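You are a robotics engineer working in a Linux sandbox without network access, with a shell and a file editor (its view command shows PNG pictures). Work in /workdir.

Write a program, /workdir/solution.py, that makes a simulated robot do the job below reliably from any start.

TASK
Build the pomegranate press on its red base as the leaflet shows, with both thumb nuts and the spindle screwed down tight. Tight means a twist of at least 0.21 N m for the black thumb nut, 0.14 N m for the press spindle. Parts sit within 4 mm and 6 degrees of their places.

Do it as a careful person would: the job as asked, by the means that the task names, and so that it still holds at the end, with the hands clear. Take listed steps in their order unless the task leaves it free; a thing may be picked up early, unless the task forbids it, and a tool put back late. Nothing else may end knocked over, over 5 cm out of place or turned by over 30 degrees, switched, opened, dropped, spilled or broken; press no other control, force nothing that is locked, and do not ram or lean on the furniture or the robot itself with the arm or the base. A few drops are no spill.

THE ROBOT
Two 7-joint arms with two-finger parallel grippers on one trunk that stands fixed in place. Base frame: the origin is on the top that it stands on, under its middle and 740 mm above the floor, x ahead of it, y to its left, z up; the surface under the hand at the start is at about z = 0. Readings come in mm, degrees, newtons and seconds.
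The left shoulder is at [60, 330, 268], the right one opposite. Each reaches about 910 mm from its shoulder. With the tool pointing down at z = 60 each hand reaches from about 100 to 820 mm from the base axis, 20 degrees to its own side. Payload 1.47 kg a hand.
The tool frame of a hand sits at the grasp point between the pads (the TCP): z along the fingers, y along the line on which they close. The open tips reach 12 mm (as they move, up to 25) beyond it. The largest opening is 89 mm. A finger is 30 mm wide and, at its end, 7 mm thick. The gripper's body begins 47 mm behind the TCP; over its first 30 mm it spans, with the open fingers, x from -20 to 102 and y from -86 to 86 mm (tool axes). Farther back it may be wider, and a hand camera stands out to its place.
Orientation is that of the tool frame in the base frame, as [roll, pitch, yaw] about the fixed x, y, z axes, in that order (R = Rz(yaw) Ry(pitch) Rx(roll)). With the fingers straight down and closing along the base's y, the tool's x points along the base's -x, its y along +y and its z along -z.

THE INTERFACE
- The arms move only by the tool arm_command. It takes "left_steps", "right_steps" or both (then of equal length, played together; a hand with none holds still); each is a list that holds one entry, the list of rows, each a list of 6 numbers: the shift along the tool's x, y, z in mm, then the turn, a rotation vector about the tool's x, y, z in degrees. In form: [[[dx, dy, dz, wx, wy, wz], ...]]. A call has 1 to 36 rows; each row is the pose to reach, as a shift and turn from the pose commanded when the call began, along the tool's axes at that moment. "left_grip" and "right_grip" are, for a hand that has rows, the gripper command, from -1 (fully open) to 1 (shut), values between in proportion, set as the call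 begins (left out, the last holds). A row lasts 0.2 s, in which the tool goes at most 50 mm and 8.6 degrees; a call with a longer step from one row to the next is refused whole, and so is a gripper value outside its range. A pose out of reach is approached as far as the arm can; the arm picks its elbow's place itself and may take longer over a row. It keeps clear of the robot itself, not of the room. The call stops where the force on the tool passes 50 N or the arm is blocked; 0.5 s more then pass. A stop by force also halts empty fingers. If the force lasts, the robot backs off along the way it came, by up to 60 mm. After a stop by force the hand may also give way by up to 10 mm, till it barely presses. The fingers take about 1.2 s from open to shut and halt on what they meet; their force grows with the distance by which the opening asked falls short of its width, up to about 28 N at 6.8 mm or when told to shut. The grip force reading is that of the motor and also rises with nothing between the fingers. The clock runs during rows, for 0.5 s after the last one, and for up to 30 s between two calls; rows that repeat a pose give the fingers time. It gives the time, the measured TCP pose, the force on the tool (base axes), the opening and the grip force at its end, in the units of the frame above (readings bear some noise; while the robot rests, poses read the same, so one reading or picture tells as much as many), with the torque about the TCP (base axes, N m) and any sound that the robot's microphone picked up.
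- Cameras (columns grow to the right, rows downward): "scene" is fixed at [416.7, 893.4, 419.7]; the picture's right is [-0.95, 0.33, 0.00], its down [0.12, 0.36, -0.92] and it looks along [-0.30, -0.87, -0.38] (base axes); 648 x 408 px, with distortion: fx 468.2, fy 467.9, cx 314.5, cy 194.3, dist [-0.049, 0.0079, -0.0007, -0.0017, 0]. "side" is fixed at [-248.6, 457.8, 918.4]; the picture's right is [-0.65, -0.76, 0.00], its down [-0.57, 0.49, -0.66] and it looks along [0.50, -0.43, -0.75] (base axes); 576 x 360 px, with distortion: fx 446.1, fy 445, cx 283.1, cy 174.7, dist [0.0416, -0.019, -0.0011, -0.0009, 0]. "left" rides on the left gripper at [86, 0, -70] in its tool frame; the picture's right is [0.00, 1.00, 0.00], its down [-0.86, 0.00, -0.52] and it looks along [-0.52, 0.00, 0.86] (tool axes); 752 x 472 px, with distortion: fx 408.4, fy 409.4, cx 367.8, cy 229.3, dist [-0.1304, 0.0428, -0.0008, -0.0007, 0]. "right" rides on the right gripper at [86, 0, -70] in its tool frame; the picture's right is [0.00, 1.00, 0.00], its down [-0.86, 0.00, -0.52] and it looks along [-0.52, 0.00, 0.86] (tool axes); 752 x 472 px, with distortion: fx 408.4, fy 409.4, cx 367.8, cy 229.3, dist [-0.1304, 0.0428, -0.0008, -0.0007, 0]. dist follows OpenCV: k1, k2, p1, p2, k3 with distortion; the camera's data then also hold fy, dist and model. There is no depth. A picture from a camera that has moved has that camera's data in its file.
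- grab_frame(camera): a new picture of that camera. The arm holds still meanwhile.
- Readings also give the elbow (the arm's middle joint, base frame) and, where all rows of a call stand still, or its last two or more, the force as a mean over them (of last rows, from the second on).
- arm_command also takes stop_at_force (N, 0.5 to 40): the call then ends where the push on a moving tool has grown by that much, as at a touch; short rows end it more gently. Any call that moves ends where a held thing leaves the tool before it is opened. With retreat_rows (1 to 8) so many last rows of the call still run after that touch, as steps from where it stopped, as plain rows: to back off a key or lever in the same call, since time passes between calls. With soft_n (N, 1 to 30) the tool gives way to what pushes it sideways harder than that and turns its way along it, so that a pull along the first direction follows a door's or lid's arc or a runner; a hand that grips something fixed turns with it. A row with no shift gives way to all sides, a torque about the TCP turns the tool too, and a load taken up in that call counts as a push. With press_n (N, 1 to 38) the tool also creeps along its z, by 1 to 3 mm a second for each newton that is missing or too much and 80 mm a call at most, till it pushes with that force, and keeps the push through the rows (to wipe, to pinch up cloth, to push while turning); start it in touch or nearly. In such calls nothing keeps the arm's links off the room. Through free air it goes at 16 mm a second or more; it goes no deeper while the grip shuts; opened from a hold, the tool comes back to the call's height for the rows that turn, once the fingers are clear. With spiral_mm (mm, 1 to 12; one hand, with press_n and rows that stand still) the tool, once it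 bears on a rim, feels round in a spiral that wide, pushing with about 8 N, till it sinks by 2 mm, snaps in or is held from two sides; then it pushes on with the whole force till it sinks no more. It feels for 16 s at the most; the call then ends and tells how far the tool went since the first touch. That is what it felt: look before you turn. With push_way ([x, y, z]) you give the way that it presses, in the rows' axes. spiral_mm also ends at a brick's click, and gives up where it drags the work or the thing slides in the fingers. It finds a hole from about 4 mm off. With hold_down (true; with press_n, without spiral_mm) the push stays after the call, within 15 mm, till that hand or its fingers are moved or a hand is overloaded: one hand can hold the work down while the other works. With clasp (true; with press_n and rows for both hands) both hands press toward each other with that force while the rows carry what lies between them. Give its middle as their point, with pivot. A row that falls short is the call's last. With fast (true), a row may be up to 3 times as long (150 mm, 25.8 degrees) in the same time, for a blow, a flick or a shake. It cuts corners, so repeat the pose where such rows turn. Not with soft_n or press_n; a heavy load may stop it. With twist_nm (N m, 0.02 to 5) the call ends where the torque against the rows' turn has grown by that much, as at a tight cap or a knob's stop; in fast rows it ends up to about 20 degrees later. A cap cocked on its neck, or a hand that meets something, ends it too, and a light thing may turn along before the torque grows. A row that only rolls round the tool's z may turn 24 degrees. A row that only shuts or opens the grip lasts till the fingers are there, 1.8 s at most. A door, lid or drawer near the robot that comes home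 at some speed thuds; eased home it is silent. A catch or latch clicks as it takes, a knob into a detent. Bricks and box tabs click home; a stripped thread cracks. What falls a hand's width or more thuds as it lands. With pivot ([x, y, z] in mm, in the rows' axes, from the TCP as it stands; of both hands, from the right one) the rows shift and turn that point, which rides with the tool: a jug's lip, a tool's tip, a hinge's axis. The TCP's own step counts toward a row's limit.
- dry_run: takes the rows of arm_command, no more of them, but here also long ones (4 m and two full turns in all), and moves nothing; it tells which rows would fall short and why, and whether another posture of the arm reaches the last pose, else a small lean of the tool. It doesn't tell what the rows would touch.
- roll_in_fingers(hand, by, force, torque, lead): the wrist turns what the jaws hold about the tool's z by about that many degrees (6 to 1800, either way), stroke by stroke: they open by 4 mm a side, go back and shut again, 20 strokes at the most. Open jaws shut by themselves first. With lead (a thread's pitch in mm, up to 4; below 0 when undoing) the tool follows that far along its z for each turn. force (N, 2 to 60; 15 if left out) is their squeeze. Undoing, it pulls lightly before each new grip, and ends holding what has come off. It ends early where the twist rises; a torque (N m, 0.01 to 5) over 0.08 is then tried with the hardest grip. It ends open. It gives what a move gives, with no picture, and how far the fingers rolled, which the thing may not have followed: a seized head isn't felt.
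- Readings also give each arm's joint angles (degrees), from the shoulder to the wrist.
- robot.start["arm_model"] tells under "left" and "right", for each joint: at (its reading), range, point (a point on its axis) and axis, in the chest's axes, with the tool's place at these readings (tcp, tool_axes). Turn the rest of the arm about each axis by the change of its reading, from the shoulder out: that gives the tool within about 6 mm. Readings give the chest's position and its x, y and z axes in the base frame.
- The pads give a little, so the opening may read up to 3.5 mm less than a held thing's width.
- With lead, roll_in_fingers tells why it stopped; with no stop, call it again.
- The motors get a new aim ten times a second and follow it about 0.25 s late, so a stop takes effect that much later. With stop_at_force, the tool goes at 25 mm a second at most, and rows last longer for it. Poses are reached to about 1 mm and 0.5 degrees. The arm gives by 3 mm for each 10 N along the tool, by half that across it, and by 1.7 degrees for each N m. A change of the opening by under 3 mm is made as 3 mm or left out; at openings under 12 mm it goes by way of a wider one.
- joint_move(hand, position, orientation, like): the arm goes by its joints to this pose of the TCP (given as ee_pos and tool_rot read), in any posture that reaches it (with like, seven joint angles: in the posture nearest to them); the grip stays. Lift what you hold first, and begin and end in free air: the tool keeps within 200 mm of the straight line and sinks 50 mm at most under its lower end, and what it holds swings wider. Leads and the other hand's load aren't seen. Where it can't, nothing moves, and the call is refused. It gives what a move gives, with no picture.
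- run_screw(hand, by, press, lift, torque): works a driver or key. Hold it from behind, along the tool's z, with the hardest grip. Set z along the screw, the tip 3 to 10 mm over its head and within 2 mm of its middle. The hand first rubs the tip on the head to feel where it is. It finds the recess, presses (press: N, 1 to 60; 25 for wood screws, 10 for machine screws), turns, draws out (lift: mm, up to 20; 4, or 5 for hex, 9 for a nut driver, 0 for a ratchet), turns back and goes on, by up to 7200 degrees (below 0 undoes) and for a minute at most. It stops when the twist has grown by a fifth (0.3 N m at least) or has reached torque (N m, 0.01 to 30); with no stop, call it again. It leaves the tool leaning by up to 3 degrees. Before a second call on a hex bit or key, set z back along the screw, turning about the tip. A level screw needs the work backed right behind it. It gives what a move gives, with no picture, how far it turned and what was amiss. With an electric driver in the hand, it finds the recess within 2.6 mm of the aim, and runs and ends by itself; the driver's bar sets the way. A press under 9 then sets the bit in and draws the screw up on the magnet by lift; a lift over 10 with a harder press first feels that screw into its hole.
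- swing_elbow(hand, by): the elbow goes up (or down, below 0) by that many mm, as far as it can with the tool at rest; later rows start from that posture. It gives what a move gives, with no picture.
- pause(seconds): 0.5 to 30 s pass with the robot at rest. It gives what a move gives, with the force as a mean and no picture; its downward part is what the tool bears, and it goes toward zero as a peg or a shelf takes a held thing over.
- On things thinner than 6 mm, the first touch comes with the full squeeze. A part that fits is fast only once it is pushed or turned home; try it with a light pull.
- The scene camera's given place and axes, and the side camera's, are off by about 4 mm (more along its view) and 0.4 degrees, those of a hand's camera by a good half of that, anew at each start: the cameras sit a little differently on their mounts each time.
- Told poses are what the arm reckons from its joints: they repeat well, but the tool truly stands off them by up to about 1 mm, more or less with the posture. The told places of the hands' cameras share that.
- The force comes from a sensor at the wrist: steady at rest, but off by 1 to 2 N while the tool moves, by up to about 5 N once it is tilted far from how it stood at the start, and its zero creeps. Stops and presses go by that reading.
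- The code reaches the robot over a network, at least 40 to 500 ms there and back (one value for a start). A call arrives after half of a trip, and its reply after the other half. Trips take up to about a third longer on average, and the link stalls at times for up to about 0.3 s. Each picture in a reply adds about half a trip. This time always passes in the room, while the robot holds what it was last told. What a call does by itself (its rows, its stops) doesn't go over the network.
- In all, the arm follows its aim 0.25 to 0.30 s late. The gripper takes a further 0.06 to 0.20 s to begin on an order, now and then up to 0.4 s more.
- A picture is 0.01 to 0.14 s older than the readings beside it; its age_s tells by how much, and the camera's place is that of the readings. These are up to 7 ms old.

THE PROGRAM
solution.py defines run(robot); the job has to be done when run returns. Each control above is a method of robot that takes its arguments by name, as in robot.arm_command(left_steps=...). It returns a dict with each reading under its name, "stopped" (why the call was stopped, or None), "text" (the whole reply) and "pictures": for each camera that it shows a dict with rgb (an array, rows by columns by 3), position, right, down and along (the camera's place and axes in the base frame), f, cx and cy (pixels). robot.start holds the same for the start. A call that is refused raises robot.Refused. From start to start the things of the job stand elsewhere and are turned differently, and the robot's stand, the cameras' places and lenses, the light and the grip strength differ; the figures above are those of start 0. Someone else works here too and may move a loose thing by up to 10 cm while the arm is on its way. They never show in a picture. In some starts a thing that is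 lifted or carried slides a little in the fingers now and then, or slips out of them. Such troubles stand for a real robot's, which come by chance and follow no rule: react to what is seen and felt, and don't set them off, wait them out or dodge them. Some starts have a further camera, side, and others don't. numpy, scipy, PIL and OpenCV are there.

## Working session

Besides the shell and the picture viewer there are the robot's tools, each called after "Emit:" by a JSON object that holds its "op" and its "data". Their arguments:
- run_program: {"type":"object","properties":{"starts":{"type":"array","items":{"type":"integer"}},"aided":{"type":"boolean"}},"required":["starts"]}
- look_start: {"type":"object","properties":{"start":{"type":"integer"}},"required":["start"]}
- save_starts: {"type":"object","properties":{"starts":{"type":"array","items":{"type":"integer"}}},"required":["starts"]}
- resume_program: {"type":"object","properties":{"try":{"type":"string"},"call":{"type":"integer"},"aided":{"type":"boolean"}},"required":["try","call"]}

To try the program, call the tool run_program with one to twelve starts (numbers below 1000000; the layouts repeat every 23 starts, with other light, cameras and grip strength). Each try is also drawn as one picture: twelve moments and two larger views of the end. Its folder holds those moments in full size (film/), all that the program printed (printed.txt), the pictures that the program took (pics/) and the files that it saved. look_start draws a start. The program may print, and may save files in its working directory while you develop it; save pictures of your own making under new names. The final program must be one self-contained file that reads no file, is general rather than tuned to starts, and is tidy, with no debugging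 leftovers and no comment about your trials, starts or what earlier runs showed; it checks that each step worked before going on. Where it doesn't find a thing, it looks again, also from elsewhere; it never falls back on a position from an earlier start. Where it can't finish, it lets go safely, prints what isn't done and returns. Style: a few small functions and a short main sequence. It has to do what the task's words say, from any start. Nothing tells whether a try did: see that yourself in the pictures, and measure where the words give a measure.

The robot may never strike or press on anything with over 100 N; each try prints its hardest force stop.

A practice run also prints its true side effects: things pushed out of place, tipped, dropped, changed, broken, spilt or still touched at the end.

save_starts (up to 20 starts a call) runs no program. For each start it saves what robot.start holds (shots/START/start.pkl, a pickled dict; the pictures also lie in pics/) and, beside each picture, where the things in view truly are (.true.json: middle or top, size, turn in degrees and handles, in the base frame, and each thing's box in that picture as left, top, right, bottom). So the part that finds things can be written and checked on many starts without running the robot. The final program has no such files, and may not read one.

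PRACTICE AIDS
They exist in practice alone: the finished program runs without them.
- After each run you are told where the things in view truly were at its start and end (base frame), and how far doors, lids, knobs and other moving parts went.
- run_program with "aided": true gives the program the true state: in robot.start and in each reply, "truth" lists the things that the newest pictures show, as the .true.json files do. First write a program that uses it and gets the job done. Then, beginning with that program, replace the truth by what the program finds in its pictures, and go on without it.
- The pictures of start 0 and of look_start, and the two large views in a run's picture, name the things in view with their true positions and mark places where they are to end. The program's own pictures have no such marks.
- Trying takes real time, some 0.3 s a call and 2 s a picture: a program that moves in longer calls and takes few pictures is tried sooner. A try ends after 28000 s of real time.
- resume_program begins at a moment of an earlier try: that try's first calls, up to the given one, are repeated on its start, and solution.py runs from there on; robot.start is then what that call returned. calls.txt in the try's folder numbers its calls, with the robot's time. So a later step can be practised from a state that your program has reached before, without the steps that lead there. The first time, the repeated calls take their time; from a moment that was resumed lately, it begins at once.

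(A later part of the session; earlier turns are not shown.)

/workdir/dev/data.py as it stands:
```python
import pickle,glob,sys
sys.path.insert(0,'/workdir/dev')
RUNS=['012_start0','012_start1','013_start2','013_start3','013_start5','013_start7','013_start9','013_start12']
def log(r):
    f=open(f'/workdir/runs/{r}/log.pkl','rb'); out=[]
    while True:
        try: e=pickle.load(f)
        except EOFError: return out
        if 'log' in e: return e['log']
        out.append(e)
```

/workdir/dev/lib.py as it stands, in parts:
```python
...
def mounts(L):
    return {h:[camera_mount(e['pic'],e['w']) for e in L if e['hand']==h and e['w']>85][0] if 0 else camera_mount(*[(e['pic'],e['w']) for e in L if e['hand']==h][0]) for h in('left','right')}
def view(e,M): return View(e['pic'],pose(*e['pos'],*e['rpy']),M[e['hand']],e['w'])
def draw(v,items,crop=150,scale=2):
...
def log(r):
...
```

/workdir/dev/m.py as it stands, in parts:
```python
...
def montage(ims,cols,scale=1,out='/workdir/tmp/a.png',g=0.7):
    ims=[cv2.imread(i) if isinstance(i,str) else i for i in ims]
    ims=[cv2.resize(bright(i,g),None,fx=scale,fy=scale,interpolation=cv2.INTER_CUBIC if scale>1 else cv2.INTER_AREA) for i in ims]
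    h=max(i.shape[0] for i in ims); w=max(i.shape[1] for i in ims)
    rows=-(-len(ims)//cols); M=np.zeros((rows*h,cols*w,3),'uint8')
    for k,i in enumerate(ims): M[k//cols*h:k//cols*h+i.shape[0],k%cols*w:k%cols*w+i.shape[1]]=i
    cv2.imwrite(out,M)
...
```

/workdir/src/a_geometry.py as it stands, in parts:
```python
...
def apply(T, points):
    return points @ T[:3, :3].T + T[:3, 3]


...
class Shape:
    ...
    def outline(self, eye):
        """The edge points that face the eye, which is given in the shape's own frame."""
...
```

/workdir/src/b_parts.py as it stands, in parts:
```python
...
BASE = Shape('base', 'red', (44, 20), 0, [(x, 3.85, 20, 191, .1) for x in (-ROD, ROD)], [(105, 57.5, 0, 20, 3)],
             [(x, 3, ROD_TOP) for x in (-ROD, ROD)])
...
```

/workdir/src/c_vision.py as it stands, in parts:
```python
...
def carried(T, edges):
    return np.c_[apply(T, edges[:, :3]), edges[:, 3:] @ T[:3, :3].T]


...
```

```bash
cd /workdir; cat src/e_arm.py src/f_bench.py
```

```text
# ---------------------------------------------------------------- the arms

PARKED = {'left': pointing_down(165, 715, 330, 165), 'right': pointing_down(400, -520, 330, 60)}
CLEAR_HEIGHT = 290


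class Arm:
    def __init__(self, robot, side):
        self.robot, self.side, self.reading = robot, side, robot.start
        model, chest = robot.start['arm_model'][side], np.array(robot.start['chest position'])
        self.model_angles, self.model_tool = np.array(model['at']), np.array(model['tool_axes']).T
        self.model_points, self.model_tcp = model['point'] + chest, model['tcp'] + chest
        self.model_axes = model['axis'] / norm(model['axis'], axis=1)[:, None]
        self.shoulder, self.sense = self.model_points[0, :2], np.sign(self.model_axes[0, 2])
        self.aim, self.mount, self.wood = self.pose, None, None

    def read(self, name):
        return self.reading[f'{self.side}_{name}']

    @property
    def pose(self):
        return pose(*self.read('ee_pos'), *self.read('tool_rot'))

    @property
    def wrist(self):
        """The last joint's angle; it grows as the hand screws something in."""
        return self.sense * self.read('joint angles')[6]

    def polar(self, T):
        x, y = T[:2, 3] - self.shoulder
        return np.hypot(x, y), np.degrees(np.arctan2(y, x))

    def forward(self, angles):
        """The tool's place and rotation, and a point on and the direction of each joint's axis."""
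        R, shift, points, axes = np.eye(3), np.zeros(3), [], []
        turns = Rotation.from_rotvec(self.model_axes * (angles - self.model_angles)[:, None], degrees=True).as_matrix()
        for point, axis, turn in zip(self.model_points, self.model_axes, turns):
            points.append(R @ point + shift)
            axes.append(R @ axis)
            shift, R = R @ (point - turn @ point) + shift, R @ turn
        return R @ self.model_tcp + shift, R @ self.model_tool, np.array(points), np.array(axes)

    def angles_for(self, T):
        """Joint angles for a hand pose with the elbow straight up, or None."""
        bearing = self.polar(T @ pose(z=-270))[1]
        angles = np.array([self.sense * bearing, -20, 0, 120, 0, 70, self.sense * wrap(bearing - heading(T) + 180)])
        for _ in range(25):
            tcp, R, points, axes = self.forward(angles)
            error = np.r_[(T[:3, 3] - tcp) / 300, Rotation.from_matrix(T[:3, :3] @ R.T).as_rotvec()]
            if norm(error) < 1e-3:
                return np.r_[angles[:6], wrap(angles[6])]
            J = np.vstack([np.cross(axes, tcp - points).T / 300, axes.T]) * (1, 1, 0, 1, 1, 1, 1)
            step = np.degrees(J.T @ np.linalg.solve(J @ J.T + 1e-4 * np.eye(6), error))
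            angles += step * min(1, 25 / abs(step).max())
        return None

    def slack(self, T):
        """How many degrees the joints have to spare at a hand pose; below 0 if it is out of reach."""
        q = self.angles_for(T)
        if q is None:
            return -99
        return min(4 * (181 - q[3]), q[3] - 25, 100 - abs(q[4]), q[5] - 12, 160 - q[5], 165 - abs(q[6]))

    def follow(self, path, **options):
        """Goes through the poses and tells whether it got to the last one."""
        for i in range(0, len(path), 36):
            rows = [to_row(inv(self.aim) @ T).tolist() for T in path[i:i + 36]]
            self.reading = self.robot.arm_command(**{f'{self.side}_steps': [rows]}, **options)
            self.aim = path[i:i + 36][-1]
            if self.reading['stopped'] or 'out of reach' in self.reading['text']:
                self.aim = self.pose
                return False
        return True

    def move(self, T, step=35, **options):
        start, row = self.aim, to_row(inv(self.aim) @ T)
        n = int(max(norm(row[:3]) / step, norm(row[3:]) / 8)) + 1
        arrived = self.follow([between(start, T, (k + 1) / n) for k in range(n)], **options)
        if "row's line" in (self.reading['stopped'] or '') and norm(row[:3]) > 2:
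            self.aim = between(start, T, to_row(inv(start) @ self.pose)[:3] @ row[:3] / (row[:3] @ row[:3]))
        return arrived

    def roll(self, angle, step, **options):
        n = int(np.ceil(abs(angle) / step))
        return self.follow([self.aim @ pose(yaw=angle * (k + 1) / n) for k in range(n)], **options)

    def arcs(self, T):
        """Some ways round the shoulder to a hand pose that leans as the hand does now."""
        start, end = np.array([*self.polar(self.aim), self.aim[2, 3], 0]), np.array([*self.polar(T), T[2, 3], 0])
        twist = wrap(heading(T) - heading(self.aim)) - (end[1] - start[1])
        angles = self.angles_for(T)
        end[3] = twist + 360 * round((self.wrist - (0 if angles is None else self.sense * angles[6]) - twist) / 360)
        middle = (start + end)[:3] / 2
        for stops in ([], [(*middle, 0)], [(*middle, end[3])], [(380, *start[1:]), (380, *end[1:])]):
            path = []
            for a, b in zip([start, *stops], [*stops, end]):
                radial, bearing, up, turn = np.subtract(b, a)
                n = int(max(abs(bearing + turn) / 8, norm([radial, np.radians(bearing) * max(a[0], b[0]), up]) / 35)) + 1
                for r, bearing, z, turn in np.linspace(a, b, n + 1)[1:]:
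                    path.append(pose(yaw=bearing - start[1] + turn) @ self.aim)
                    path[-1][:3, 3] = *(self.shoulder + pose(yaw=bearing)[:2, 0] * r), z
            yield path

    def swing(self, T, obstacles):
        """Goes round the shoulder to a hand pose, by the way that leaves most room."""
        boxes = hand_boxes(self.read('grip_width'))
        path = max(self.arcs(T), key=lambda way: min(min(self.slack(P), clearance(P, boxes, obstacles), 12) for P in way))
        return self.follow(path) and self.move(T)

    def jump(self, T):
        """Takes the empty hand up, and then to a pose high above the table."""
        if self.aim[2, 3] < CLEAR_HEIGHT - 20:
            self.move(at_height(self.aim, CLEAR_HEIGHT))
        if norm(to_row(inv(self.aim) @ T)) < 3:
            return
        angles = self.angles_for(T)
        like = {} if angles is None else {'like': np.r_[angles[:6], angles[6].clip(-170, 170)].tolist()}
        turn = Rotation.from_matrix(T[:3, :3]).as_euler('xyz', degrees=True)
        try:
            self.reading = self.robot.joint_move(hand=self.side, position=T[:3, 3].tolist(), orientation=turn.tolist(), **like)
            self.aim = self.pose if self.reading['stopped'] else T
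        except self.robot.Refused:
            self.swing(T, np.zeros((0, 3)))
        if norm(self.pose[:3, 3] - T[:3, 3]) > 10:
            raise Trouble(f'the {self.side} arm did not get where it was sent')

    def grip(self, opening):
        self.follow([self.aim], **{f'{self.side}_grip': float(np.clip(1 - 2 * opening / 89, -1, 1))})

    def settle(self):
        """In free air, draws the assumed aim toward where the hand has come to rest."""
        self.aim = between(self.aim, self.pose, .5)

    def look(self):
        """Lets the arm settle and takes a picture. The first must show the open fingers over the table."""
        self.reading = self.robot.pause(seconds=.5)
        self.settle()
        picture, opening = self.robot.grab_frame(camera=self.side)['pictures'][self.side], self.read('grip_width')
        if self.mount is None:
            self.mount = camera_mount(picture, opening)
        view = View(picture, self.pose, self.mount, opening)
        if self.wood is None:
            self.wood = view.table_colour()
        view.wood = self.wood
        return view


# ---------------------------------------------------------------- the bench

SURVEY = {'right': [(220, 0, 150), (420, 0, 130), (230, -200, 150), (380, -300, 90)],
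          'left': [(220, 130, 180), (420, 150, 180), (350, 370, 180)]}
SURVEY_SHIFTS = [(0, 0), (45, 40), (-30, -45)]
SEARCH_ORDER = [BRIDGE, CROSSBAR, SPOUT, BASKET, BLACK, BRASS, PLUNGER, NUT, SPINDLE, BEAKER]
TRUNK = np.vstack([post(0, 0, 58, 0, 80), post(35, 0, 42, 0, 115), post(0, 0, 30, 0, 500)])


class Bench:
    """The two arms and what is known to stand on the table."""

    def __init__(self, robot):
        self.arms = [Arm(robot, 'right'), Arm(robot, 'left')]
        self.todo, self.base, self.built, self.loose = list(STEPS), None, [], []
        self.surveys, self.inspector = 0, None

    def other(self, arm):
        return self.arms[arm is self.arms[0]]

    def use(self, arm):
        """Sends the other arm out of the way."""
        self.other(arm).jump(PARKED[self.other(arm).side])

    def things(self, without=None):
        return [thing for thing in [self.base, *self.built, *self.loose] if thing is not without]

    def obstacles(self, arm, without=None):
        """Points to keep clear of. The leaflet leans back from behind the farthest thing in front of the base."""
        x, y = self.base.pose[:2, 3]
        foot = max([x + 100] + [thing.pose[0, 3] for thing in self.loose if abs(thing.pose[1, 3] - y) < 190]) + 35
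        leaflet = [(foot + .72 * z, y + aside, z + 5) for z in range(0, 270, 15) for aside in range(-260, 270, 20)]
        columns = [post(*arm.shoulder, 60, 0, 330), post(*self.other(arm).shoulder, 60, 0, 180),
                   post(*self.other(arm).shoulder, 150, 180, 700)]
        return np.vstack([TRUNK, leaflet, *columns, *map(surface, self.things(without))])

    def move_press(self, T):
        shift = T @ inv(self.base.pose)
        for thing in [self.base, *self.built]:
            thing.pose = shift @ thing.pose

    def check_press(self, views, held=()):
        """Refines where the base is, and tells whether it is still about there."""
        T, quality = fit_placed(views, BASE, self.base.pose, [*self.built, *held])
        if quality > SEEN:
            self.move_press(T)
        return quality > SEEN

    def survey(self):
        """Looks over the table with both hands, from other places each time, and finds the base and loose parts."""
        dx, dy = SURVEY_SHIFTS[self.surveys % len(SURVEY_SHIFTS)]
        self.surveys, self.inspector, views = self.surveys + 1, None, []
        for arm in self.arms[::-1]:
            self.use(arm)
            for x, y, yaw in SURVEY[arm.side]:
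                arm.jump(pointing_down(x + dx, y + dy, 300, yaw, 25))
                views.append(arm.look())
        if not (self.base and self.check_press(views)):
            self.find_press(views)
        self.loose = []
        for shape in SEARCH_ORDER:
            wanted = sum(step.shape is shape for step in self.todo)
            self.loose += find(views, shape, wanted, self.things()) if wanted else []
        self.loose += find(views, CROWN, 2, self.things())

    def find_press(self, views):
        found = find(views, BASE, 1, [])
        if not found:
            raise Trouble('the base is not in sight')
        poses = [pose(*found[0].pose[:2, 3], yaw=heading(found[0].pose) + yaw) for yaw in (0, 180)]
        self.base = self.base or Thing(BASE, poses[0])
        self.move_press(min(poses, key=lambda T: abs(wrap(heading(T) - heading(self.base.pose)))))

    def inspect(self, arm, held=(), yaws=(90, -90, 60, -60)):
        """Looks at the press from above, across its length, with the hand that is to work on it."""
        self.use(arm)
        poses = [pointing_down(*self.base.pose[:2, 3], 300, heading(self.base.pose) + yaw, 8) for yaw in yaws]
        arm.jump(max(poses, key=lambda T: min(arm.slack(T), 10)))
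        view = arm.look()
        if not self.check_press([view], held):
            raise Trouble('the base is not where it was')
        self.inspector = arm
        return view
```

```bash
cd /workdir; cat src/g_job.py; cat dev/hooks.py dev/lib.py dev/build.sh dev/tr.sh
```

```text
# ---------------------------------------------------------------- planning a grasp

def roomiest(arm, poses, opening, obstacles, top, wrist=None):
    """The score and index of the hand pose with most room that the arm can reach, also from the height top."""
    boxes, best = hand_boxes(opening), (-99, 0)
    for room, k in sorted(((clearance(T, boxes, obstacles), k) for k, T in enumerate(poses)), reverse=True):
        if room < best[0]:
            break
        slack = min(arm.slack(poses[k]), arm.slack(at_height(poses[k], top)))
        if slack > 0:
            off = 0 if wrist is None else abs(arm.sense * arm.angles_for(poses[k])[6] - wrist)
            best = max(best, (room + .4 * min(0, slack - 15) - .2 * off, k))
    return best


def grasp_options(bench, step, part, arm):
    """Ways for this arm to take the part and to turn it on its seat, each as (score, grasp, yaw on the base)."""
    obstacles = bench.obstacles(arm, without=part)
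    seat = bench.base.pose @ pose(step.along, 0, step.seat)
    turns = (0, 180) if step.shape in (BRIDGE, CROSSBAR) else range(0, 360, 10)
    for lean in step.leans:
        grasps = [pointing_down(0, 0, step.grip_height, yaw, lean) @ inv(pads(step.width))
                  for yaw in step.yaws or range(0, 360, 10)]
        top = carry_height(grasps[0])
        for group in [[grasp] for grasp in grasps] if step.yaws else [grasps]:
            taking, k = roomiest(arm, [part.pose @ grasp for grasp in group], wide(step), obstacles, top)
            if taking > -50:
                poses = [seat @ pose(yaw=yaw) @ group[k] for yaw in turns]
                placing, i = roomiest(arm, poses, step.width + 10, obstacles, top, -130 if step.pitch else None)
                for yaw in turns[::2] if step.pitch else ():
                    placing = min(placing, clearance(seat @ pose(yaw=yaw) @ group[k], hand_boxes(step.width), obstacles))
                yield min(taking, placing + 8) - .1 * abs(lean) + (arm is bench.inspector), group[k], turns[i]


def carry_height(grasp):
    return max(230 + grasp[2, 3], 255)


def wide(step):
    return min(89, step.width + 24)


# ---------------------------------------------------------------- handling one part

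class Job:
    """One go at fitting a part to the press."""

    def __init__(self, bench, step, part):
        self.bench, self.step, self.part = bench, step, part
        options = [(*option, arm) for arm in bench.arms if bench.other(arm).polar(part.pose)[0] > 270
                   for option in grasp_options(bench, step, part, arm)]
        if max((option[0] for option in options), default=-99) < -8:
            raise Trouble('there is no room for the hand')
        _, self.grasp, self.yaw, self.arm = max(options, key=lambda option: option[0])
        self.held = None            # the part's pose in the tool frame while it is gripped
        self.place = None           # the pose that it is to have, as seen from above

    @property
    def level(self):
        """The height of the held part's underside."""
        return (self.arm.pose @ self.held)[2, 3]

    def goal(self, z):
        """The hand pose that has the part upright over its seat, with its underside at height z."""
        return at_height(self.place, z) @ inv(self.held)

    def gripping(self):
        return abs(self.arm.read('grip_width') - self.step.width) < 4.5

    def measure(self):
        """Looks how the part lies in the fingers now, and returns the view."""
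        view = self.arm.look()
        if not self.gripping():
            raise Trouble('it is not in the fingers')
        T, quality = fit_held(view, self.step.shape, view.hand @ self.held, view.hand @ pads(self.step.width))
        if quality > SEEN:
            self.held = inv(view.hand) @ T
        return view

    def take(self):
        """Comes down over the part, looking again at each stage, and grips it."""
        arm, part, step = self.arm, self.part, self.step
        arm.jump(at_height(part.pose @ self.grasp, carry_height(self.grasp) + 20))
        arm.grip(wide(step))
        for above in (step.shape.height - step.grip_height + 55, 25, 0):
            if not arm.move(raised(part.pose @ self.grasp, above), stop_at_force=7):
                raise Trouble('something is in the way of the hand')
            T, quality = fit_upright([arm.look()], step.shape, part.pose, self.bench.things(without=part))
            if quality < SEEN:
                raise Trouble('it is not where it was')
            part.pose = T
        arm.move(part.pose @ self.grasp)
        arm.grip(0)
        if not self.gripping():
            raise Trouble('the fingers missed it')
        self.held = inv(self.grasp)

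    def lift(self):
        """Takes the part up to carrying height, stepping aside if it would brush the arm's own shoulder."""
        arm, obstacles = self.arm, self.bench.obstacles(self.arm, without=self.part)
        if not arm.move(raised(arm.aim, 35), step=10):
            raise Trouble('it did not come up')
        corners = surface(Thing(self.step.shape, np.eye(4)))
        box = np.column_stack([corners.min(0).clip(None, 0), corners.max(0)]).reshape(1, 6)
        shoulder = np.vstack([obstacles, post(*arm.shoulder, 90, 130, 350)])

        def room(shift):
            way = [at_height(shift @ arm.aim, z) for z in np.linspace(arm.aim[2, 3] + 30, carry_height(self.grasp), 6)]
            return min(min(clearance(T @ self.held, box, shoulder), clearance(T, hand_boxes(self.step.width), obstacles),
                           arm.slack(T), 10) for T in way) - norm(shift[:3, 3]) / 20

        shift = max([pose()] + [pose(*pose(yaw=a)[:2, 0] * d) for a in range(0, 360, 45) for d in (25, 50)], key=room)
        if not (arm.move(raised(shift @ arm.aim, 30)) and arm.move(at_height(arm.aim, carry_height(self.grasp)))):
            raise Trouble('lifting it was stopped')
        self.measure()
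        if tilt(arm.pose @ self.held) > 10:
            raise Trouble('it has tipped in the fingers')

    def carry(self):
        """Takes the part over its seat and measures, in one picture, both it and what it goes onto."""
        arm, bench, onto = self.arm, self.bench, self.step.onto
        self.place = bench.base.pose @ pose(self.step.along, yaw=self.yaw)
        over = at_height(self.place @ self.grasp, carry_height(self.grasp))
        if not arm.swing(over, bench.obstacles(arm, without=self.part)):
            raise Trouble('carrying it was stopped')
        view = self.measure()
        others = [Thing(self.step.shape, view.hand @ self.held), *bench.built]
        base, quality = fit_placed([view], BASE, bench.base.pose, others)
        if quality < SEEN:
            raise Trouble('the base is not where it was')
        if onto is BASE:
            self.place = base @ pose(yaw=self.yaw)
        else:
            guess = next((thing.pose for thing in bench.built if thing.shape is onto), self.place)
            T, quality = fit_placed([view], onto, guess, [thing for thing in others if thing.shape is not onto])
            self.place[:2, 3] = (T if quality > SEEN else guess)[:2, 3]

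    def align(self):
        """Brings the part upright and centred just above its entry."""
        for _ in range(3):
            if not self.arm.move(self.goal(self.step.entry + 10), stop_at_force=7):
                raise Trouble('something is in the way over the press')
            self.measure()
            off = to_row(inv(self.place) @ self.arm.pose @ self.held)
            if norm(off[:2]) < 1 and norm(off[3:]) < .8:
                return

    def lower(self, z):
        """Lowers the part until its underside is at height z or it meets something."""
        return self.arm.move(raised(self.arm.aim, z - self.level), stop_at_force=5)

    def downward(self):
        return (self.arm.pose[:3, :3].T @ (0, 0, -1)).tolist()

    def enter(self, feel):
        """Starts the part onto its rods or into its hole, and tells whether it went in."""
        step = self.step
        went = self.arm.move(self.goal(step.entry - 7), stop_at_force=5)
        if step.shape in (BRIDGE, CROSSBAR):
            self.measure()
            return went and tilt(self.arm.pose @ self.held) < 1.5
        if not went and feel and self.level > step.entry - 4:
            self.arm.follow([self.arm.aim] * 2, press_n=8, spiral_mm=3, push_way=self.downward())
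        return self.level < step.entry - 4

    def seat(self, z):
        """Lowers the part the rest of the way, freeing it if it sticks, and tells whether it rests at height z."""
        for _ in range(3):
            self.lower(z - 4)
            if self.level < z + 2:
                return True
            self.arm.move(raised(self.arm.aim, 2))
            self.measure()
            self.arm.move(self.goal(self.level), stop_at_force=8)
        return False

    def insert(self):
        step = self.step
        rest = step.seat + step.pitch * THREAD_TURN / 360
        for attempt in range(4):
            self.align()
            if (rest > step.entry - 4 or self.enter(feel=attempt > 0)) and self.seat(rest):
                if not step.pitch or self.start_thread():
                    return
            if not self.arm.move(raised(self.arm.aim, step.entry + 10 - self.level), stop_at_force=20):
                raise Trouble('it is stuck part way')
        raise Trouble('it does not go into its place')

    def turn_about_part(self, angle, **options):
        centre = pose(*(self.arm.aim @ self.held)[:2, 3])
        turns = np.linspace(0, angle, int(abs(angle) / 8) + 2)[1:]
        return self.arm.follow([centre @ pose(yaw=-a) @ inv(centre) @ self.arm.aim for a in turns], **options)

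    def start_thread(self):
        """Gives the first turn under a light push, and tells whether the thread then holds against a pull."""
        arm, start = self.arm, self.arm.wrist
        self.turn_about_part(100 - start, press_n=4, push_way=self.downward(), twist_nm=.2)
        arm.aim = at_height(arm.aim, arm.pose[2, 3] - 2.5)
        pressed = arm.pose[2, 3]
        arm.move(raised(arm.aim, 6), step=2)
        if arm.pose[2, 3] - pressed < 1.5:
            return arm.move(raised(arm.aim, -3.5))
        arm.move(raised(arm.aim, 5))
        self.turn_about_part(start - arm.wrist)
        return False

    def regrip(self, z):
        """Takes a new, upright grip half a turn back, and returns the torque sensor's zero."""
        arm = self.arm
        arm.grip(self.step.width + 14)
        arm.roll(-180, 22.5)
        arm.settle()
        self.held = inv(self.grasp)
        arm.move(pointing_down(*self.place[:2, 3], z + self.grasp[2, 3], heading(arm.aim)))
        zero = arm.read('ft_torque')[2]
        arm.grip(0)
        if not self.gripping():
            raise Trouble('the fingers lost it on its thread')
        return zero

    def wrench(self, zero):
        """Turns on in small steps while the twist lasts, and tells whether it has reached the step's torque."""
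        arm, twists = self.arm, [0]
        while arm.wrist < 155 and (len(twists) < 5 or max(twists[-3:]) > .08):
            arm.roll(3 if twists[-1] < .17 else 1.5, 3)
            twists.append(arm.read('ft_torque')[2] - zero)
            if twists[-1] > self.step.torque:
                return True
        return False

    def screw_down(self):
        arm, step = self.arm, self.step
        turned, zero = 220, 0
        for _ in range(28):
            if arm.wrist > 20:
                zero = self.regrip(step.seat + step.pitch * max(0, THREAD_TURN - turned) / 360)
            start, far = arm.wrist, turned < THREAD_TURN - 500
            if not arm.roll(max(90 - start, 30), 22.5 if far else 5, twist_nm=.2 if far else .1):
                if not arm.reading['stopped']:
                    raise Trouble('the hand cannot turn it there')
                if self.wrench(zero):
                    return
            turned += arm.wrist - start
        raise Trouble('it does not come tight')

    def release(self):
        """Lets go and takes the hand straight up."""
        arm = self.arm
        if self.held is not None:
            self.part.pose, self.held = arm.pose @ self.held, None
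            arm.grip(self.step.width + (6 if self.step.shape is PLUNGER else 10))
        if arm.aim[2, 3] < CLEAR_HEIGHT:
            arm.move(raised(arm.aim, 30), step=15)
            arm.move(at_height(arm.aim, max(arm.aim[2, 3], CLEAR_HEIGHT)))
        arm.grip(89)

    def check(self):
        """Looks whether the part has stayed in its place."""
        bench, step = self.bench, self.step
        for yaws in ((90, -90, 60, -60), (45, -45, 135, -135)):
            view = bench.inspect(self.arm, [self.part], yaws)
            guess = pose(*self.place[:2, 3], step.seat, yaw=heading(self.part.pose))
            T, quality = fit_placed([view], step.shape, guess, bench.things(without=self.part))
            if quality > SEEN and apart(T, bench.base.pose @ pose(step.along)) < 3.5:
                self.part.pose = T
                return
        raise Trouble('it does not sit in its place')

    def put_back(self):
        """After trouble, returns the part, if it is still held, to where it was taken from."""
        arm, origin = self.arm, self.part.pose
        if self.held is not None and self.gripping():
            back = origin @ self.grasp
            if apart(arm.aim, back) > 3:
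                if not arm.move(at_height(arm.aim, carry_height(self.grasp)), stop_at_force=20):
                    return self.release()
                arm.swing(at_height(back, carry_height(self.grasp)), self.bench.obstacles(arm, without=self.part))
            if tilt(back @ self.held) < 15:
                back = origin @ inv(self.held)
            arm.move(at_height(back, max(back[2, 3] + 30, min(arm.aim[2, 3], back[2, 3] + 60))), stop_at_force=8)
            arm.move(raised(back, -2), stop_at_force=6)
        self.release()

    def run(self):
        if self.bench.inspector is not self.arm:
            self.bench.inspect(self.arm)
        self.take()
        self.lift()
        self.carry()
        self.insert()
        if self.step.pitch:
            self.screw_down()
        self.release()
        self.check()


# ---------------------------------------------------------------- the main sequence

def fit_part(bench, step):
    """Fits one part, looking over the whole table again whenever something goes wrong."""
    for attempt in range(5):
        job = None
        try:
            if attempt or not any(thing.shape is step.shape for thing in bench.loose):
                bench.survey()
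            parts = [thing for thing in bench.loose if thing.shape is step.shape]
            if not parts:
                raise Trouble('it is not in sight')
            job = Job(bench, step, max(parts, key=lambda thing: thing.pose[1, 3] * (1 if step.shape is not NUT else -step.along)))
            job.run()
            bench.loose.remove(job.part)
            bench.built.append(job.part)
            return True
        except Trouble as trouble:
            print(f'{step.shape.name}: {trouble}')
            if job:
                job.put_back()
    return False


def run(robot):
    bench = Bench(robot)
    while bench.todo and fit_part(bench, bench.todo[0]):
        print(f'{bench.todo.pop(0).shape.name}: in place')
    for arm in bench.arms:
        arm.jump(PARKED[arm.side])
    print('Not done: ' + ', '.join(step.shape.name for step in bench.todo) if bench.todo else 'The press is built.')


# ======== dev hooks
import pickle, sys, time, traceback
np.set_printoptions(precision=1, suppress=True, linewidth=250)
LOG = []; _out = open('trace.txt', 'w'); _print = print
def tr(*a): _print(*a, file=_out, flush=True)
def print(*a): tr('#####', *a, round(time.time() - _W0)); _print(*a)
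def _who(n=2):
    f = sys._getframe(n); o = []
    while f and len(o) < 2:
        if f.f_code.co_name not in ('move', 'follow', 'roll', 'g', 'look', '<lambda>', 'fit_upright', 'fit_shape', 'fit_placed'): o.append(f.f_code.co_name)
        f = f.f_back
    return '<'.join(o)
_W0 = time.time()
def _show(s, tag):
    r = s.reading
    if r['t'] > 2700: raise SystemError('too long')
    if 'out of reach' in r['text']: tr([l for l in r['text'].split('\n') if 'out of reach' in l])
    r = s.reading; ex = r['stopped'] or ('OUT OF REACH' if 'out of reach' in r['text'] else '')
    snd = [l for l in r['text'].split('\n') if 'sound' in l.lower() or 'heard' in l.lower()]
    tr(f"  {tag} t={r['t']} {s.side[0]}", s.pose[:3, 3], round(heading(s.pose), 1), 'w', s.read('grip_width'), 'F', s.read('contact_force'), 'M', s.read('ft_torque'), np.round(s.read('joint angles')).astype(int).tolist(), str(ex)[:150], *snd)
def _wrap(cls, name, after):
    f = getattr(cls, name) if cls else globals()[name]
    def g(*a, **k):
        w = _who(); r = f(*a, **k); after(w, r, *a, **k); return r
    setattr(cls, name, g) if cls else globals().__setitem__(name, g)
_wrap(Arm, 'follow', lambda w, r, s, *a, **k: _show(s, w))
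_wrap(Arm, 'jump', lambda w, r, s, *a, **k: w.startswith('use') and s.reading is getattr(s, '_last', 0) or (setattr(s, '_last', s.reading), _show(s, 'jump ' + w)))
_lf = open('log.pkl', 'wb')
def _flush():
    if LOG and LOG[-1]: pickle.dump(LOG[-1], _lf); LOG[-1] = None
def _look(w, v, s):
    _flush()
    LOG.append(dict(tag=w, hand=s.side, pic=v.lens, pos=s.read('ee_pos'), rpy=s.read('tool_rot'), w=s.read('grip_width'), truth=s.reading.get('truth'), fits=[]))
    tr(f'  look {len(LOG) - 1}', w, s.pose[:3, 3])
_wrap(Arm, 'look', _look)
def _truth(shape, T):
    key = {'base': 'press base', 'juice beaker': 'beaker'}.get(shape.name, shape.name)
    ts = [t for t in LOG[-1]['truth'] or [] if key in t['name']]
    if not ts: return ''
    c = apply(T, np.array([0, 0, shape.height / 2])); t = min(ts, key=lambda t: norm(c - t['centre']))
    return f"true-> {np.array(t['centre']) - c} tilt {t['tilt']} yaw {t['yaw']}"
def _fit(w, r, views, shape, guess, *a):
    T, q = r; LOG[-1]['fits'].append((shape.name, T, guess, q))
    tr(f'    fit {w} {shape.name} q={q:.2f}', T[:3, 3], f'yaw {heading(T):.1f} tilt {tilt(T):.1f} moved', T[:3, 3] - guess[:3, 3], to_row(inv(guess) @ T)[3:], _truth(shape, T))
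_wrap(None, 'fit_shape', _fit); _wrap(None, 'fit_held', _fit)
_wrap(Job, '__init__', lambda w, r, s, *a: tr('== ', s.step.shape.name, s.arm.side, 'grasp yaw', round(heading(s.grasp)), 'lean', round(tilt(s.grasp @ pose(pitch=180))), 'goal yaw', s.yaw))
_wrap(Job, 'lower', lambda w, r, s, z: tr('    lower', w, 'to', round(z, 1), 'level', round(s.level, 1), r))
_run = run
def run(robot):
    t0 = time.process_time()
    try: _run(robot)
    except Exception: tr(traceback.format_exc()); raise
    finally:
        _flush(); _lf.close(); tr('cpu', time.process_time() - t0)
import sys,glob,pickle,os; sys.path.insert(0,'/workdir/dev')
for f in sorted(glob.glob('/workdir/src/*.py')): exec(compile(open(f).read(),f,'exec'))
from data import *
from m import montage
np.set_printoptions(precision=2,suppress=True,linewidth=200)
NAMES={'red press base':BASE,'steel juice beaker':BEAKER,'black spacer':BLACK,'brass spacer':BRASS,'funnel bridge':BRIDGE,'white drip spout':SPOUT,'seed basket':BASKET,'wooden plunger':PLUNGER,'red crossbar':CROSSBAR,'black thumb nut':NUT,'press spindle':SPINDLE,'steel mill crown':CROWN}
def tpose(t): return pose(*t['centre'][:2],t['foot_top_z'][0],yaw=t['yaw'])
def mounts(L):
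    return {h:[camera_mount(e['pic'],e['w']) for e in L if e['hand']==h and e['w']>85][0] if 0 else camera_mount(*[(e['pic'],e['w']) for e in L if e['hand']==h][0]) for h in('left','right')}
def view(e,M): return View(e['pic'],pose(*e['pos'],*e['rpy']),M[e['hand']],e['w'])
def draw(v,items,crop=150,scale=2):
    im=cv2.resize(np.ascontiguousarray(v.lens['rgb'][...,::-1]),None,fx=scale,fy=scale,interpolation=cv2.INTER_CUBIC); U=[]
    for E in items:
        if not len(E): continue
        u=(v.pixels(E[:,:3])+.5)*scale-.5; U.append(u)
        for a in u: cv2.circle(im,(int(round(a[0])),int(round(a[1]))),1,(0,255,0),-1)
    if crop and U:
        u=np.vstack(U); c=((u.min(0)+u.max(0))/2).astype(int); k=crop*scale; im=np.pad(im,((k,k),(k,k),(0,0)))[c[1]:c[1]+2*k,c[0]:c[0]+2*k]
    return im
_log=log
def log(r):
    L=_log(r)
    if r[:3] not in('012','013'): return L
    for h in('left','right'):
        E=[e for e in L if e['hand']==h]; C=[pose(*e['pos'],*e['rpy'])@CAMERA for e in E]
        R=[np.array([e['pic'][k] for k in('right','down','along')]).T for e in E]
        d=np.median([e['pic']['position']-c[:3,3] for e,c in zip(E,C)],0)
        w=Rotation.from_rotvec(np.median([Rotation.from_matrix(r_@c[:3,:3].T).as_rotvec() for r_,c in zip(R,C)],0))
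        for e,r_ in zip(E,R):
            T=np.eye(4); T[:3,:3]=(w.inv()*Rotation.from_matrix(r_)).as_matrix(); T[:3,3]=e['pic']['position']-d; T=T@inv(CAMERA)
            e['pos']=T[:3,3]; e['rpy']=Rotation.from_matrix(T[:3,:3]).as_euler('xyz',degrees=True)
    return L
#!/bin/bash
cd /workdir; cat src/*.py > solution.py; [ "$1" = final ] || cat dev/hooks.py >> solution.py; python3 -m py_compile solution.py; wc -l solution.py
#!/bin/bash
# usage: tr.sh run 'trouble text' before [after] [nth]
T=/workdir/runs/$1/trace.txt; n=$(grep -n "$2" $T | sed -n ${5:-1}p | cut -d: -f1)
sed -n "$((n-$3)),$((n+${4:-0}))p" $T | grep -v "^  look" | sed 's/ M \[[^]]*\]//; s/stopped in row \([0-9]*\) ([a-z]* hand): the force on the tool changed.*/TOUCH\1/; s/  */ /g' | cut -c1-${W:-200}
```

```bash
cd /workdir; ls runs/016_start13 | head -30; ls runs/016_start13/film; cat dev/data.py dev/m.py dev/t_bias.py dev/t_dims.py dev/t_plan.py
```

```text
calls.txt
film
film.png
log.pkl
pics
printed.txt
solution.py
trace.txt
00_0s.png
01_69s.png
02_106s.png
03_179s.png
04_256s.png
05_359s.png
06_504s.png
07_704s.png
08_914s.png
09_1127s.png
10_1325s.png
11_1537s.png
import pickle,glob,sys
sys.path.insert(0,'/workdir/dev')
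RUNS=['012_start0','012_start1','013_start2','013_start3','013_start5','013_start7','013_start9','013_start12']
def log(r):
    f=open(f'/workdir/runs/{r}/log.pkl','rb'); out=[]
    while True:
        try: e=pickle.load(f)
        except EOFError: return out
        if 'log' in e: return e['log']
        out.append(e)
import sys,cv2,numpy as np
def bright(im,g=0.7): return np.clip(255*(im/255.)**g,0,255).astype('uint8')
def montage(ims,cols,scale=1,out='/workdir/tmp/a.png',g=0.7):
    ims=[cv2.imread(i) if isinstance(i,str) else i for i in ims]
    ims=[cv2.resize(bright(i,g),None,fx=scale,fy=scale,interpolation=cv2.INTER_CUBIC if scale>1 else cv2.INTER_AREA) for i in ims]
    h=max(i.shape[0] for i in ims); w=max(i.shape[1] for i in ims)
    rows=-(-len(ims)//cols); M=np.zeros((rows*h,cols*w,3),'uint8')
    for k,i in enumerate(ims): M[k//cols*h:k//cols*h+i.shape[0],k%cols*w:k%cols*w+i.shape[1]]=i
    cv2.imwrite(out,M)
if __name__=='__main__':
    montage(sys.argv[3:],int(sys.argv[1]),float(sys.argv[2]))
from lib import *
S=[]
for r in RUNS:
    L=log(r); M=mounts(L)
    for i,e in enumerate(L):
        if not e['tag'].endswith((' lifted',' above',' closed')): continue
        n=e['tag'].rsplit(' ',1)[0]
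        ts=[t for t in e['truth'] or [] if t['name']==n and norm(np.subtract(t['centre'],e['pos']))<70 and t['tilt']==0]
        if ts: S.append((n,r,e['tag'].rsplit(' ',1)[1],view(e,M),ts[0]))
    del L
def test(n,shape):
    out=[]
    for m,r,tag,v,t in S:
        if m!=n: continue
        T0=pose(*t['centre'][:2],t['centre'][2]-shape.height/2,yaw=t['yaw'] if shape.slabs else heading(v.hand))
        T,q=fit_shape([v],shape,T0,(2,2,2,3,3,2 if shape.slabs else .01),[])
        H=pose(yaw=heading(v.hand))[:3,:3].T
        out.append([q,*H@(T[:3,3]-T0[:3,3]),*H@Rotation.from_matrix(T[:3,:3]@T0[:3,:3].T).as_rotvec(degrees=True)])
    out=np.array(out); print(n,len(out),'mean',out.mean(0),'sd',out.std(0))
if __name__=='__main__':
  for n in NAMES:
    pass
  for lo,hi,rad,rd in [(0,66,10.9,.1),(0,66,10.9,.4),(0,66,10.9,.8),(0,65.7,10.9,.1),(0,66,11,.4),(0,66,10.8,.1)]:
    print(lo,hi,rad,rd,end=' '); test('black spacer',Shape('b','black',(7,66),9,[(0,rad,lo,hi,rd)],[],[(0,4.5,66)]))
from lib import *
# for each rim: measure radius and height corrections; for flanks: radius
def sets(n,tags=('high','hover','near')):
    out=[]
    for r in RUNS:
        L=log(r); M=mounts(L); S=NAMES[n]
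        for i,e in enumerate(L):
            if e['tag']!=n+' hover' or not L[i+1]['tag'].endswith('near'): continue
            ts=[t for t in e['truth'] if t['name']==n]
            if not ts: continue
            t=min(ts,key=lambda t:norm(np.subtract(t['centre'][:2],e['pos'][:2])))
            if t['tilt']>0 or t not in L[i+1]['truth']: continue
            vs=[view(L[k],M) for k in(i-1,i,i+1)]
            if t in L[i+2]['truth'] and False: vs.append(view(L[i+2],M))
            out.append((vs,tpose(t)))
    return out
def dims(n,make,p0,sig):
    D=sets(n); K=list(p0); p=np.array([p0[k] for k in K],float); rnd=NAMES[n] not in(BRIDGE,CROSSBAR,SPINDLE)
    Ts=[G for _,G in D]; sp=np.array((3,3,.8,.01,.01,.01 if rnd else 3))
    for reach in(6,4,3,2,2,1.5):
        S=make(**dict(zip(K,p))); A=np.diag(1/np.square(sig)); b=A@(np.array(list(p0.values()))-p); Q=[]
        for j,(vs,G) in enumerate(D):
            T,q=fit(vs,lambda v,T:seen_edges(v,S,T),G,sp,(reach+2,reach,reach)); Ts[j]=T; Q.append(q); rows=[]
            for v in vs:
                E=seen_edges(v,S,T)
                if len(E)<5: continue
                at,ac=v.edge_pixels(carried(T,E)); off,w=v.nearest_edges(at,ac,reach)
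                J=[((v.pixels(apply(T@from_row(d/1000),E[:,:3]))-at)*ac).sum(1)*1000 for d in np.eye(6)]
                from scipy.spatial import cKDTree
                for d in np.eye(len(K)):
                    E2=make(**dict(zip(K,p+d*.002))).outline(apply(inv(T),v.eye)); dd,k=cKDTree(E2[:,:3]).query(E[:,:3])
                    J.append(np.where(dd<.01,((v.pixels(apply(T,E2[k,:3]))-at)*ac).sum(1)*500,0))
                rows.append(np.column_stack([off,w/(1+(off*4/reach)**2),*J]))
            R=np.vstack(rows); off,w,J=R[:,0],R[:,1],R[:,2:]; H=J.T@(J*w[:,None]); g=J.T@(w*off)
            P=np.diag(1/sp**2); H[:6,:6]+=P; g[:6]-=P@to_row(inv(G)@T); X=H[6:,:6]@inv(H[:6,:6]); A+=H[6:,6:]-X@H[:6,6:]; b+=g[6:]-X@g[:6]
        p+=np.linalg.solve(A,b)
    d=np.array([T[:3,3]-G[:3,3] for T,(_,G) in zip(Ts,D)])
    print(n,len(D),dict(zip(K,p.round(2).tolist())),'q',np.mean(Q).round(2),np.min(Q).round(2),'dz',d.mean(0),d.std(0),flush=True)
Sh=lambda c=[],s=[],r=[]:Shape('','',0,0,c,s,r)
jobs={
'nut':lambda:dims('black thumb nut',lambda r,z0,z1,ro,r2:Sh([(0,r,z0,z1,ro)],[],[(0,r2,18)]),dict(r=15,z0=0,z1=17,ro=2.5,r2=13.1),np.array([.5,1,2,1,1])),
}
for k in sys.argv[1:]: jobs[k]()
from lib import *
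import json,time
def truth(s):
    T={}
    for f in glob.glob(f'/workdir/shots/{s}/pics/*.true.json'):
        for t in json.load(open(f))['things']: T[t['name'],tuple(t['centre'])]=t
    return list(T.values())
def one(s):
    class Rb: start=pickle.load(open(f'/workdir/shots/{s}/start.pkl','rb'))
    b=Bench(Rb); ts=[Thing(NAMES[t['name']],tpose(t)) for t in truth(s) if t['name'] in NAMES]
    b.base=[t for t in ts if t.shape is BASE][0]; b.loose=[t for t in ts if t.shape is not BASE]; out=[]
    for st in STEPS:
        ps=[t for t in b.loose if t.shape is st.shape]
        if not ps: out.append(st.shape.name[:5]+' ?'); continue
        best=(-99,)
        p=max(ps,key=lambda thing: thing.pose[1, 3] * (1 if st.shape is not NUT else -st.along))
        o=[(*x,a) for a in b.arms if b.other(a).polar(p.pose)[0]>270 for x in grasp_options(b,st,p,a)]
        if o:
            sc,g,y,a=max(o,key=lambda x:x[0]); b.inspector=a
            out.append(f"{st.shape.name.split()[-1][:4]} {a.side[0]}{round(tilt(g@pose(pitch=180)))}:{sc:.0f}"+('!' if sc<0 else ''))
        else: out.append(st.shape.name[:5]+' NONE')
        b.loose.remove(p); p.pose=b.base.pose@pose(st.along,0,st.seat); b.built.append(p)
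    print(s,b.base.pose[:2,3],round(heading(b.base.pose)),' '.join(out),flush=True)
if __name__=='__main__':
    for s in map(int,sys.argv[1:]): one(s)
```

View /workdir/start0/pics/000_side.png

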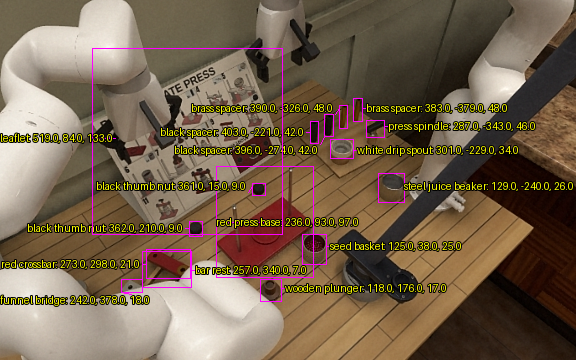

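```bash
cd /workdir; for s in 0 4 6 8 10 11 13 15 17 18 20 22; do echo "-- $s"; grep '#####' runs/016_start$s/trace.txt | grep -v "in place" | tr '\n' ';' | sed 's/##### //g'; echo; grep '^== *crossbar' runs/016_start$s/trace.txt | head -3; done; dev/tr.sh 016_start4 'crossbar: the base is not' 22
```

```text
-- 0
spindle: it does not go into its place 1896;spindle: it does not go into its place 2167;spindle: it does not go into its place 2447;spindle: it does not go into its place 2717;spindle: it does not go into its place 2973;Not done: spindle 2993;
==  crossbar left grasp yaw 0 lean 6 goal yaw 0
-- 4
crossbar: the base is not where it was 1157;crossbar: the base is not where it was 1309;crossbar: the base is not where it was 1456;crossbar: the base is not where it was 1601;crossbar: the base is not where it was 1735;Not done: crossbar, thumb nut, thumb nut, spindle 1759;
==  crossbar left grasp yaw 180 lean 12 goal yaw 180
==  crossbar left grasp yaw 180 lean 12 goal yaw 180
==  crossbar left grasp yaw 180 lean 12 goal yaw 180
-- 6
funnel bridge: it has tipped in the fingers 610;funnel bridge: it has tipped in the fingers 758;crossbar: it does not go into its place 1467;crossbar: the base is not where it was 1596;crossbar: it does not go into its place 1781;crossbar: the base is not where it was 1892;crossbar: the base is not where it was 2002;Not done: crossbar, thumb nut, thumb nut, spindle 2023;
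==  crossbar left grasp yaw 0 lean 12 goal yaw 180
==  crossbar left grasp yaw 0 lean 12 goal yaw 180
==  crossbar left grasp yaw 0 lean 12 goal yaw 180
-- 8
thumb nut: it does not sit in its place 1478;thumb nut: it does not go into its place 1681;thumb nut: it does not go into its place 1886;thumb nut: it does not go into its place 2096;thumb nut: it does not go into its place 2297;Not done: thumb nut, thumb nut, spindle 2318;
==  crossbar left grasp yaw 180 lean 0 goal yaw 180
-- 10
thumb nut: it does not go into its place 1499;thumb nut: it does not sit in its place 1824;thumb nut: it is not in sight 1861;thumb nut: it is not in sight 1899;thumb nut: it is not in sight 1936;Not done: thumb nut, spindle 1941;
==  crossbar left grasp yaw 0 lean 0 goal yaw 180
-- 11
spindle: it does not go into its place 1794;spindle: it does not go into its place 2048;spindle: it does not go into its place 2290;spindle: it does not go into its place 2530;spindle: it does not go into its place 2770;Not done: spindle 2789;
==  crossbar left grasp yaw 0 lean 0 goal yaw 180
-- 13
thumb nut: it does not go into its place 1642;The press is built. 2278;
==  crossbar left grasp yaw 0 lean 0 goal yaw 0
-- 15
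crossbar: the base is not where it was 1068;crossbar: the right arm did not get where it was sent 1104;crossbar: the right arm did not get where it was sent 1106;crossbar: the right arm did not get where it was sent 1107;crossbar: the base is not where it was 1234;Not done: crossbar, thumb nut, thumb nut, spindle 1274;
==  crossbar right grasp yaw 0 lean 18 goal yaw 180
==  crossbar right grasp yaw 0 lean 18 goal yaw 180
-- 17
thumb nut: it does not go into its place 1510;spindle: it does not go into its place 2006;spindle: it does not go into its place 2248;spindle: it does not go into its place 2499;spindle: it does not go into its place 2733;spindle: it does not go into its place 2959;Not done: spindle 2978;
==  crossbar left grasp yaw 0 lean 12 goal yaw 180
-- 18
plunger: carrying it was stopped 814;crossbar: something is in the way of the hand 1142;crossbar: something is in the way of the hand 1219;crossbar: something is in the way of the hand 1301;crossbar: something is in the way of the hand 1369;crossbar: something is in the way of the hand 1451;Not done: crossbar, thumb nut, thumb nut, spindle 1456;
==  crossbar left grasp yaw 180 lean 18 goal yaw 180
==  crossbar left grasp yaw 180 lean 6 goal yaw 180
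==  crossbar left grasp yaw 180 lean 6 goal yaw 180
-- 20
crossbar: the base is not where it was 1021;crossbar: the base is not where it was 1165;crossbar: the base is not where it was 1300;crossbar: the base is not where it was 1426;crossbar: the base is not where it was 1552;Not done: crossbar, thumb nut, thumb nut, spindle 1578;
==  crossbar left grasp yaw 0 lean 18 goal yaw 0
==  crossbar left grasp yaw 0 lean 18 goal yaw 0
==  crossbar left grasp yaw 0 lean 18 goal yaw 0
-- 22
brass spacer: carrying it was stopped 975;brass spacer: carrying it was stopped 1134;brass spacer: carrying it was stopped 1298;brass spacer: carrying it was stopped 1452;brass spacer: carrying it was stopped 1601;Not done: brass spacer, brass spacer, crossbar, thumb nut, thumb nut, spindle 1626;
 grip<take t=721.2 l [249.5 307. 275. ] 178.9 w 51.9 F [0.4, -0.7, -1.0] [5, -48, 0, 146, 1, 94, 4] 
 take<run t=729.2 l [248.8 307.1 95.9] 178.9 w 51.9 F [0.1, -0.6, -1.0] [5, -37, 0, 170, 2, 58, 4] 
 fit take<run crossbar q=0.88 [244.9 307.8 12.7] yaw -1.1 tilt 0.0 moved [-0.9 0.6 0.3] [ 0. -0. 0.2] true-> [1.1 0.2 1.3] tilt 0 yaw -1.0
 take<run t=733.1 l [247.8 307.9 62.1] 178.9 w 51.9 F [0.4, -0.7, -0.9] [5, -30, 0, 173, 2, 49, 3] 
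 fit take<run crossbar q=0.87 [244.9 307.9 13.1] yaw -1.1 tilt 0.0 moved [-0.1 0.1 0.4] [-0. -0. -0.] true-> [1.1 0.1 0.9] tilt 0 yaw -1.0
 take<run t=736.7 l [248.4 307.9 37.1] 178.9 w 51.9 F [0.4, -0.9, -0.5] [5, -23, 1, 174, 2, 40, 3] 
 fit take<run crossbar q=0.82 [245.2 307.8 13.1] yaw -1.1 tilt 0.0 moved [ 0.3 -0.1 0. ] [-0. -0. -0.1] true-> [0.8 0.2 0.9] tilt 0 yaw -1.0
 take<run t=739.4 l [248.6 307.9 37.3] 178.9 w 51.9 F [0.3, -1.0, -0.6] [5, -23, 1, 174, 2, 40, 3] 
 grip<take t=741.2 l [248.6 307.9 37.3] 178.9 w 28.1 F [0.5, -0.8, -0.3] [5, -23, 1, 174, 2, 40, 3] 
 lift<run t=742.8 l [248.1 307.8 72.9] 178.9 w 28.1 F [0.4, -0.6, -3.1] [5, -33, 1, 173, 2, 52, 4] 
 lift<run t=744.5 l [273.3 307.6 102.7] 178.9 w 28.1 F [0.5, -0.7, -2.8] [5, -31, 0, 166, 1, 57, 3] 
 lift<run t=746.2 l [272.9 308. 255. ] 178.9 w 28.1 F [0.0, -1.0, -2.5] [5, -43, 0, 147, 1, 88, 4] 
 fit measure<lift crossbar q=0.93 [269.4 308.2 230.5] yaw -1.1 tilt 0.2 moved [-0.4 0. 0.3] [-0.1 0.2 0. ] true-> [ 1.6 -0.3 1.5] tilt 0 yaw -1.0
 swing<carry t=751.8 l [241.7 114.7 254.4] -85.7 w 28.1 F [-0.4, 0.2, -3.1] [-4, -60, 34, 151, 40, 82, 104] 
 swing<carry t=752.8 l [242.3 114.2 254.7] -85.9 w 28.1 F [-0.5, 0.1, -3.1] [-4, -60, 34, 151, 40, 82, 104] 
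 fit measure<carry crossbar q=0.90 [242.5 110.8 230.6] yaw 94.1 tilt 0.2 moved [-0. 0.1 0. ] [ 0. 0.1 -0. ] true-> [-0.5 0.1 0.4] tilt 0 yaw 94.0
 fit carry<run base q=0.00 [242.3 111.4 -0. ] yaw -85.7 tilt 0.0 moved [0. 0. 0.] [0. 0. 0.] true-> [-0.3 -0.4 1.5] tilt 0 yaw -86.0
##### crossbar: the base is not where it was 1157
```

```bash
cd /workdir; cat > dev/t_cross.py <<'E'
from lib import *
ims=[]
for s in (4,20,6,0,13,8):
    r=f'016_start{s}'; L=log(r); M=mounts(L)
    for i,e in enumerate(L):
        if e['tag'].startswith('measure<carry') and e['fits'] and e['fits'][0][0]=='crossbar':
            v=view(e,M); T=e['fits'][1][1]
            im=draw(v,[carried(T,BASE.outline(apply(inv(T),v.eye)))[::3]],crop=0,scale=1); cv2.putText(im,f'{s} q{e["fits"][1][3]:.2f}',(10,30),0,1,(255,255,0),2); ims.append(im); break
    del L
montage(ims,2,.8)
E
python3 dev/t_cross.py
```

```text
(no output)
```

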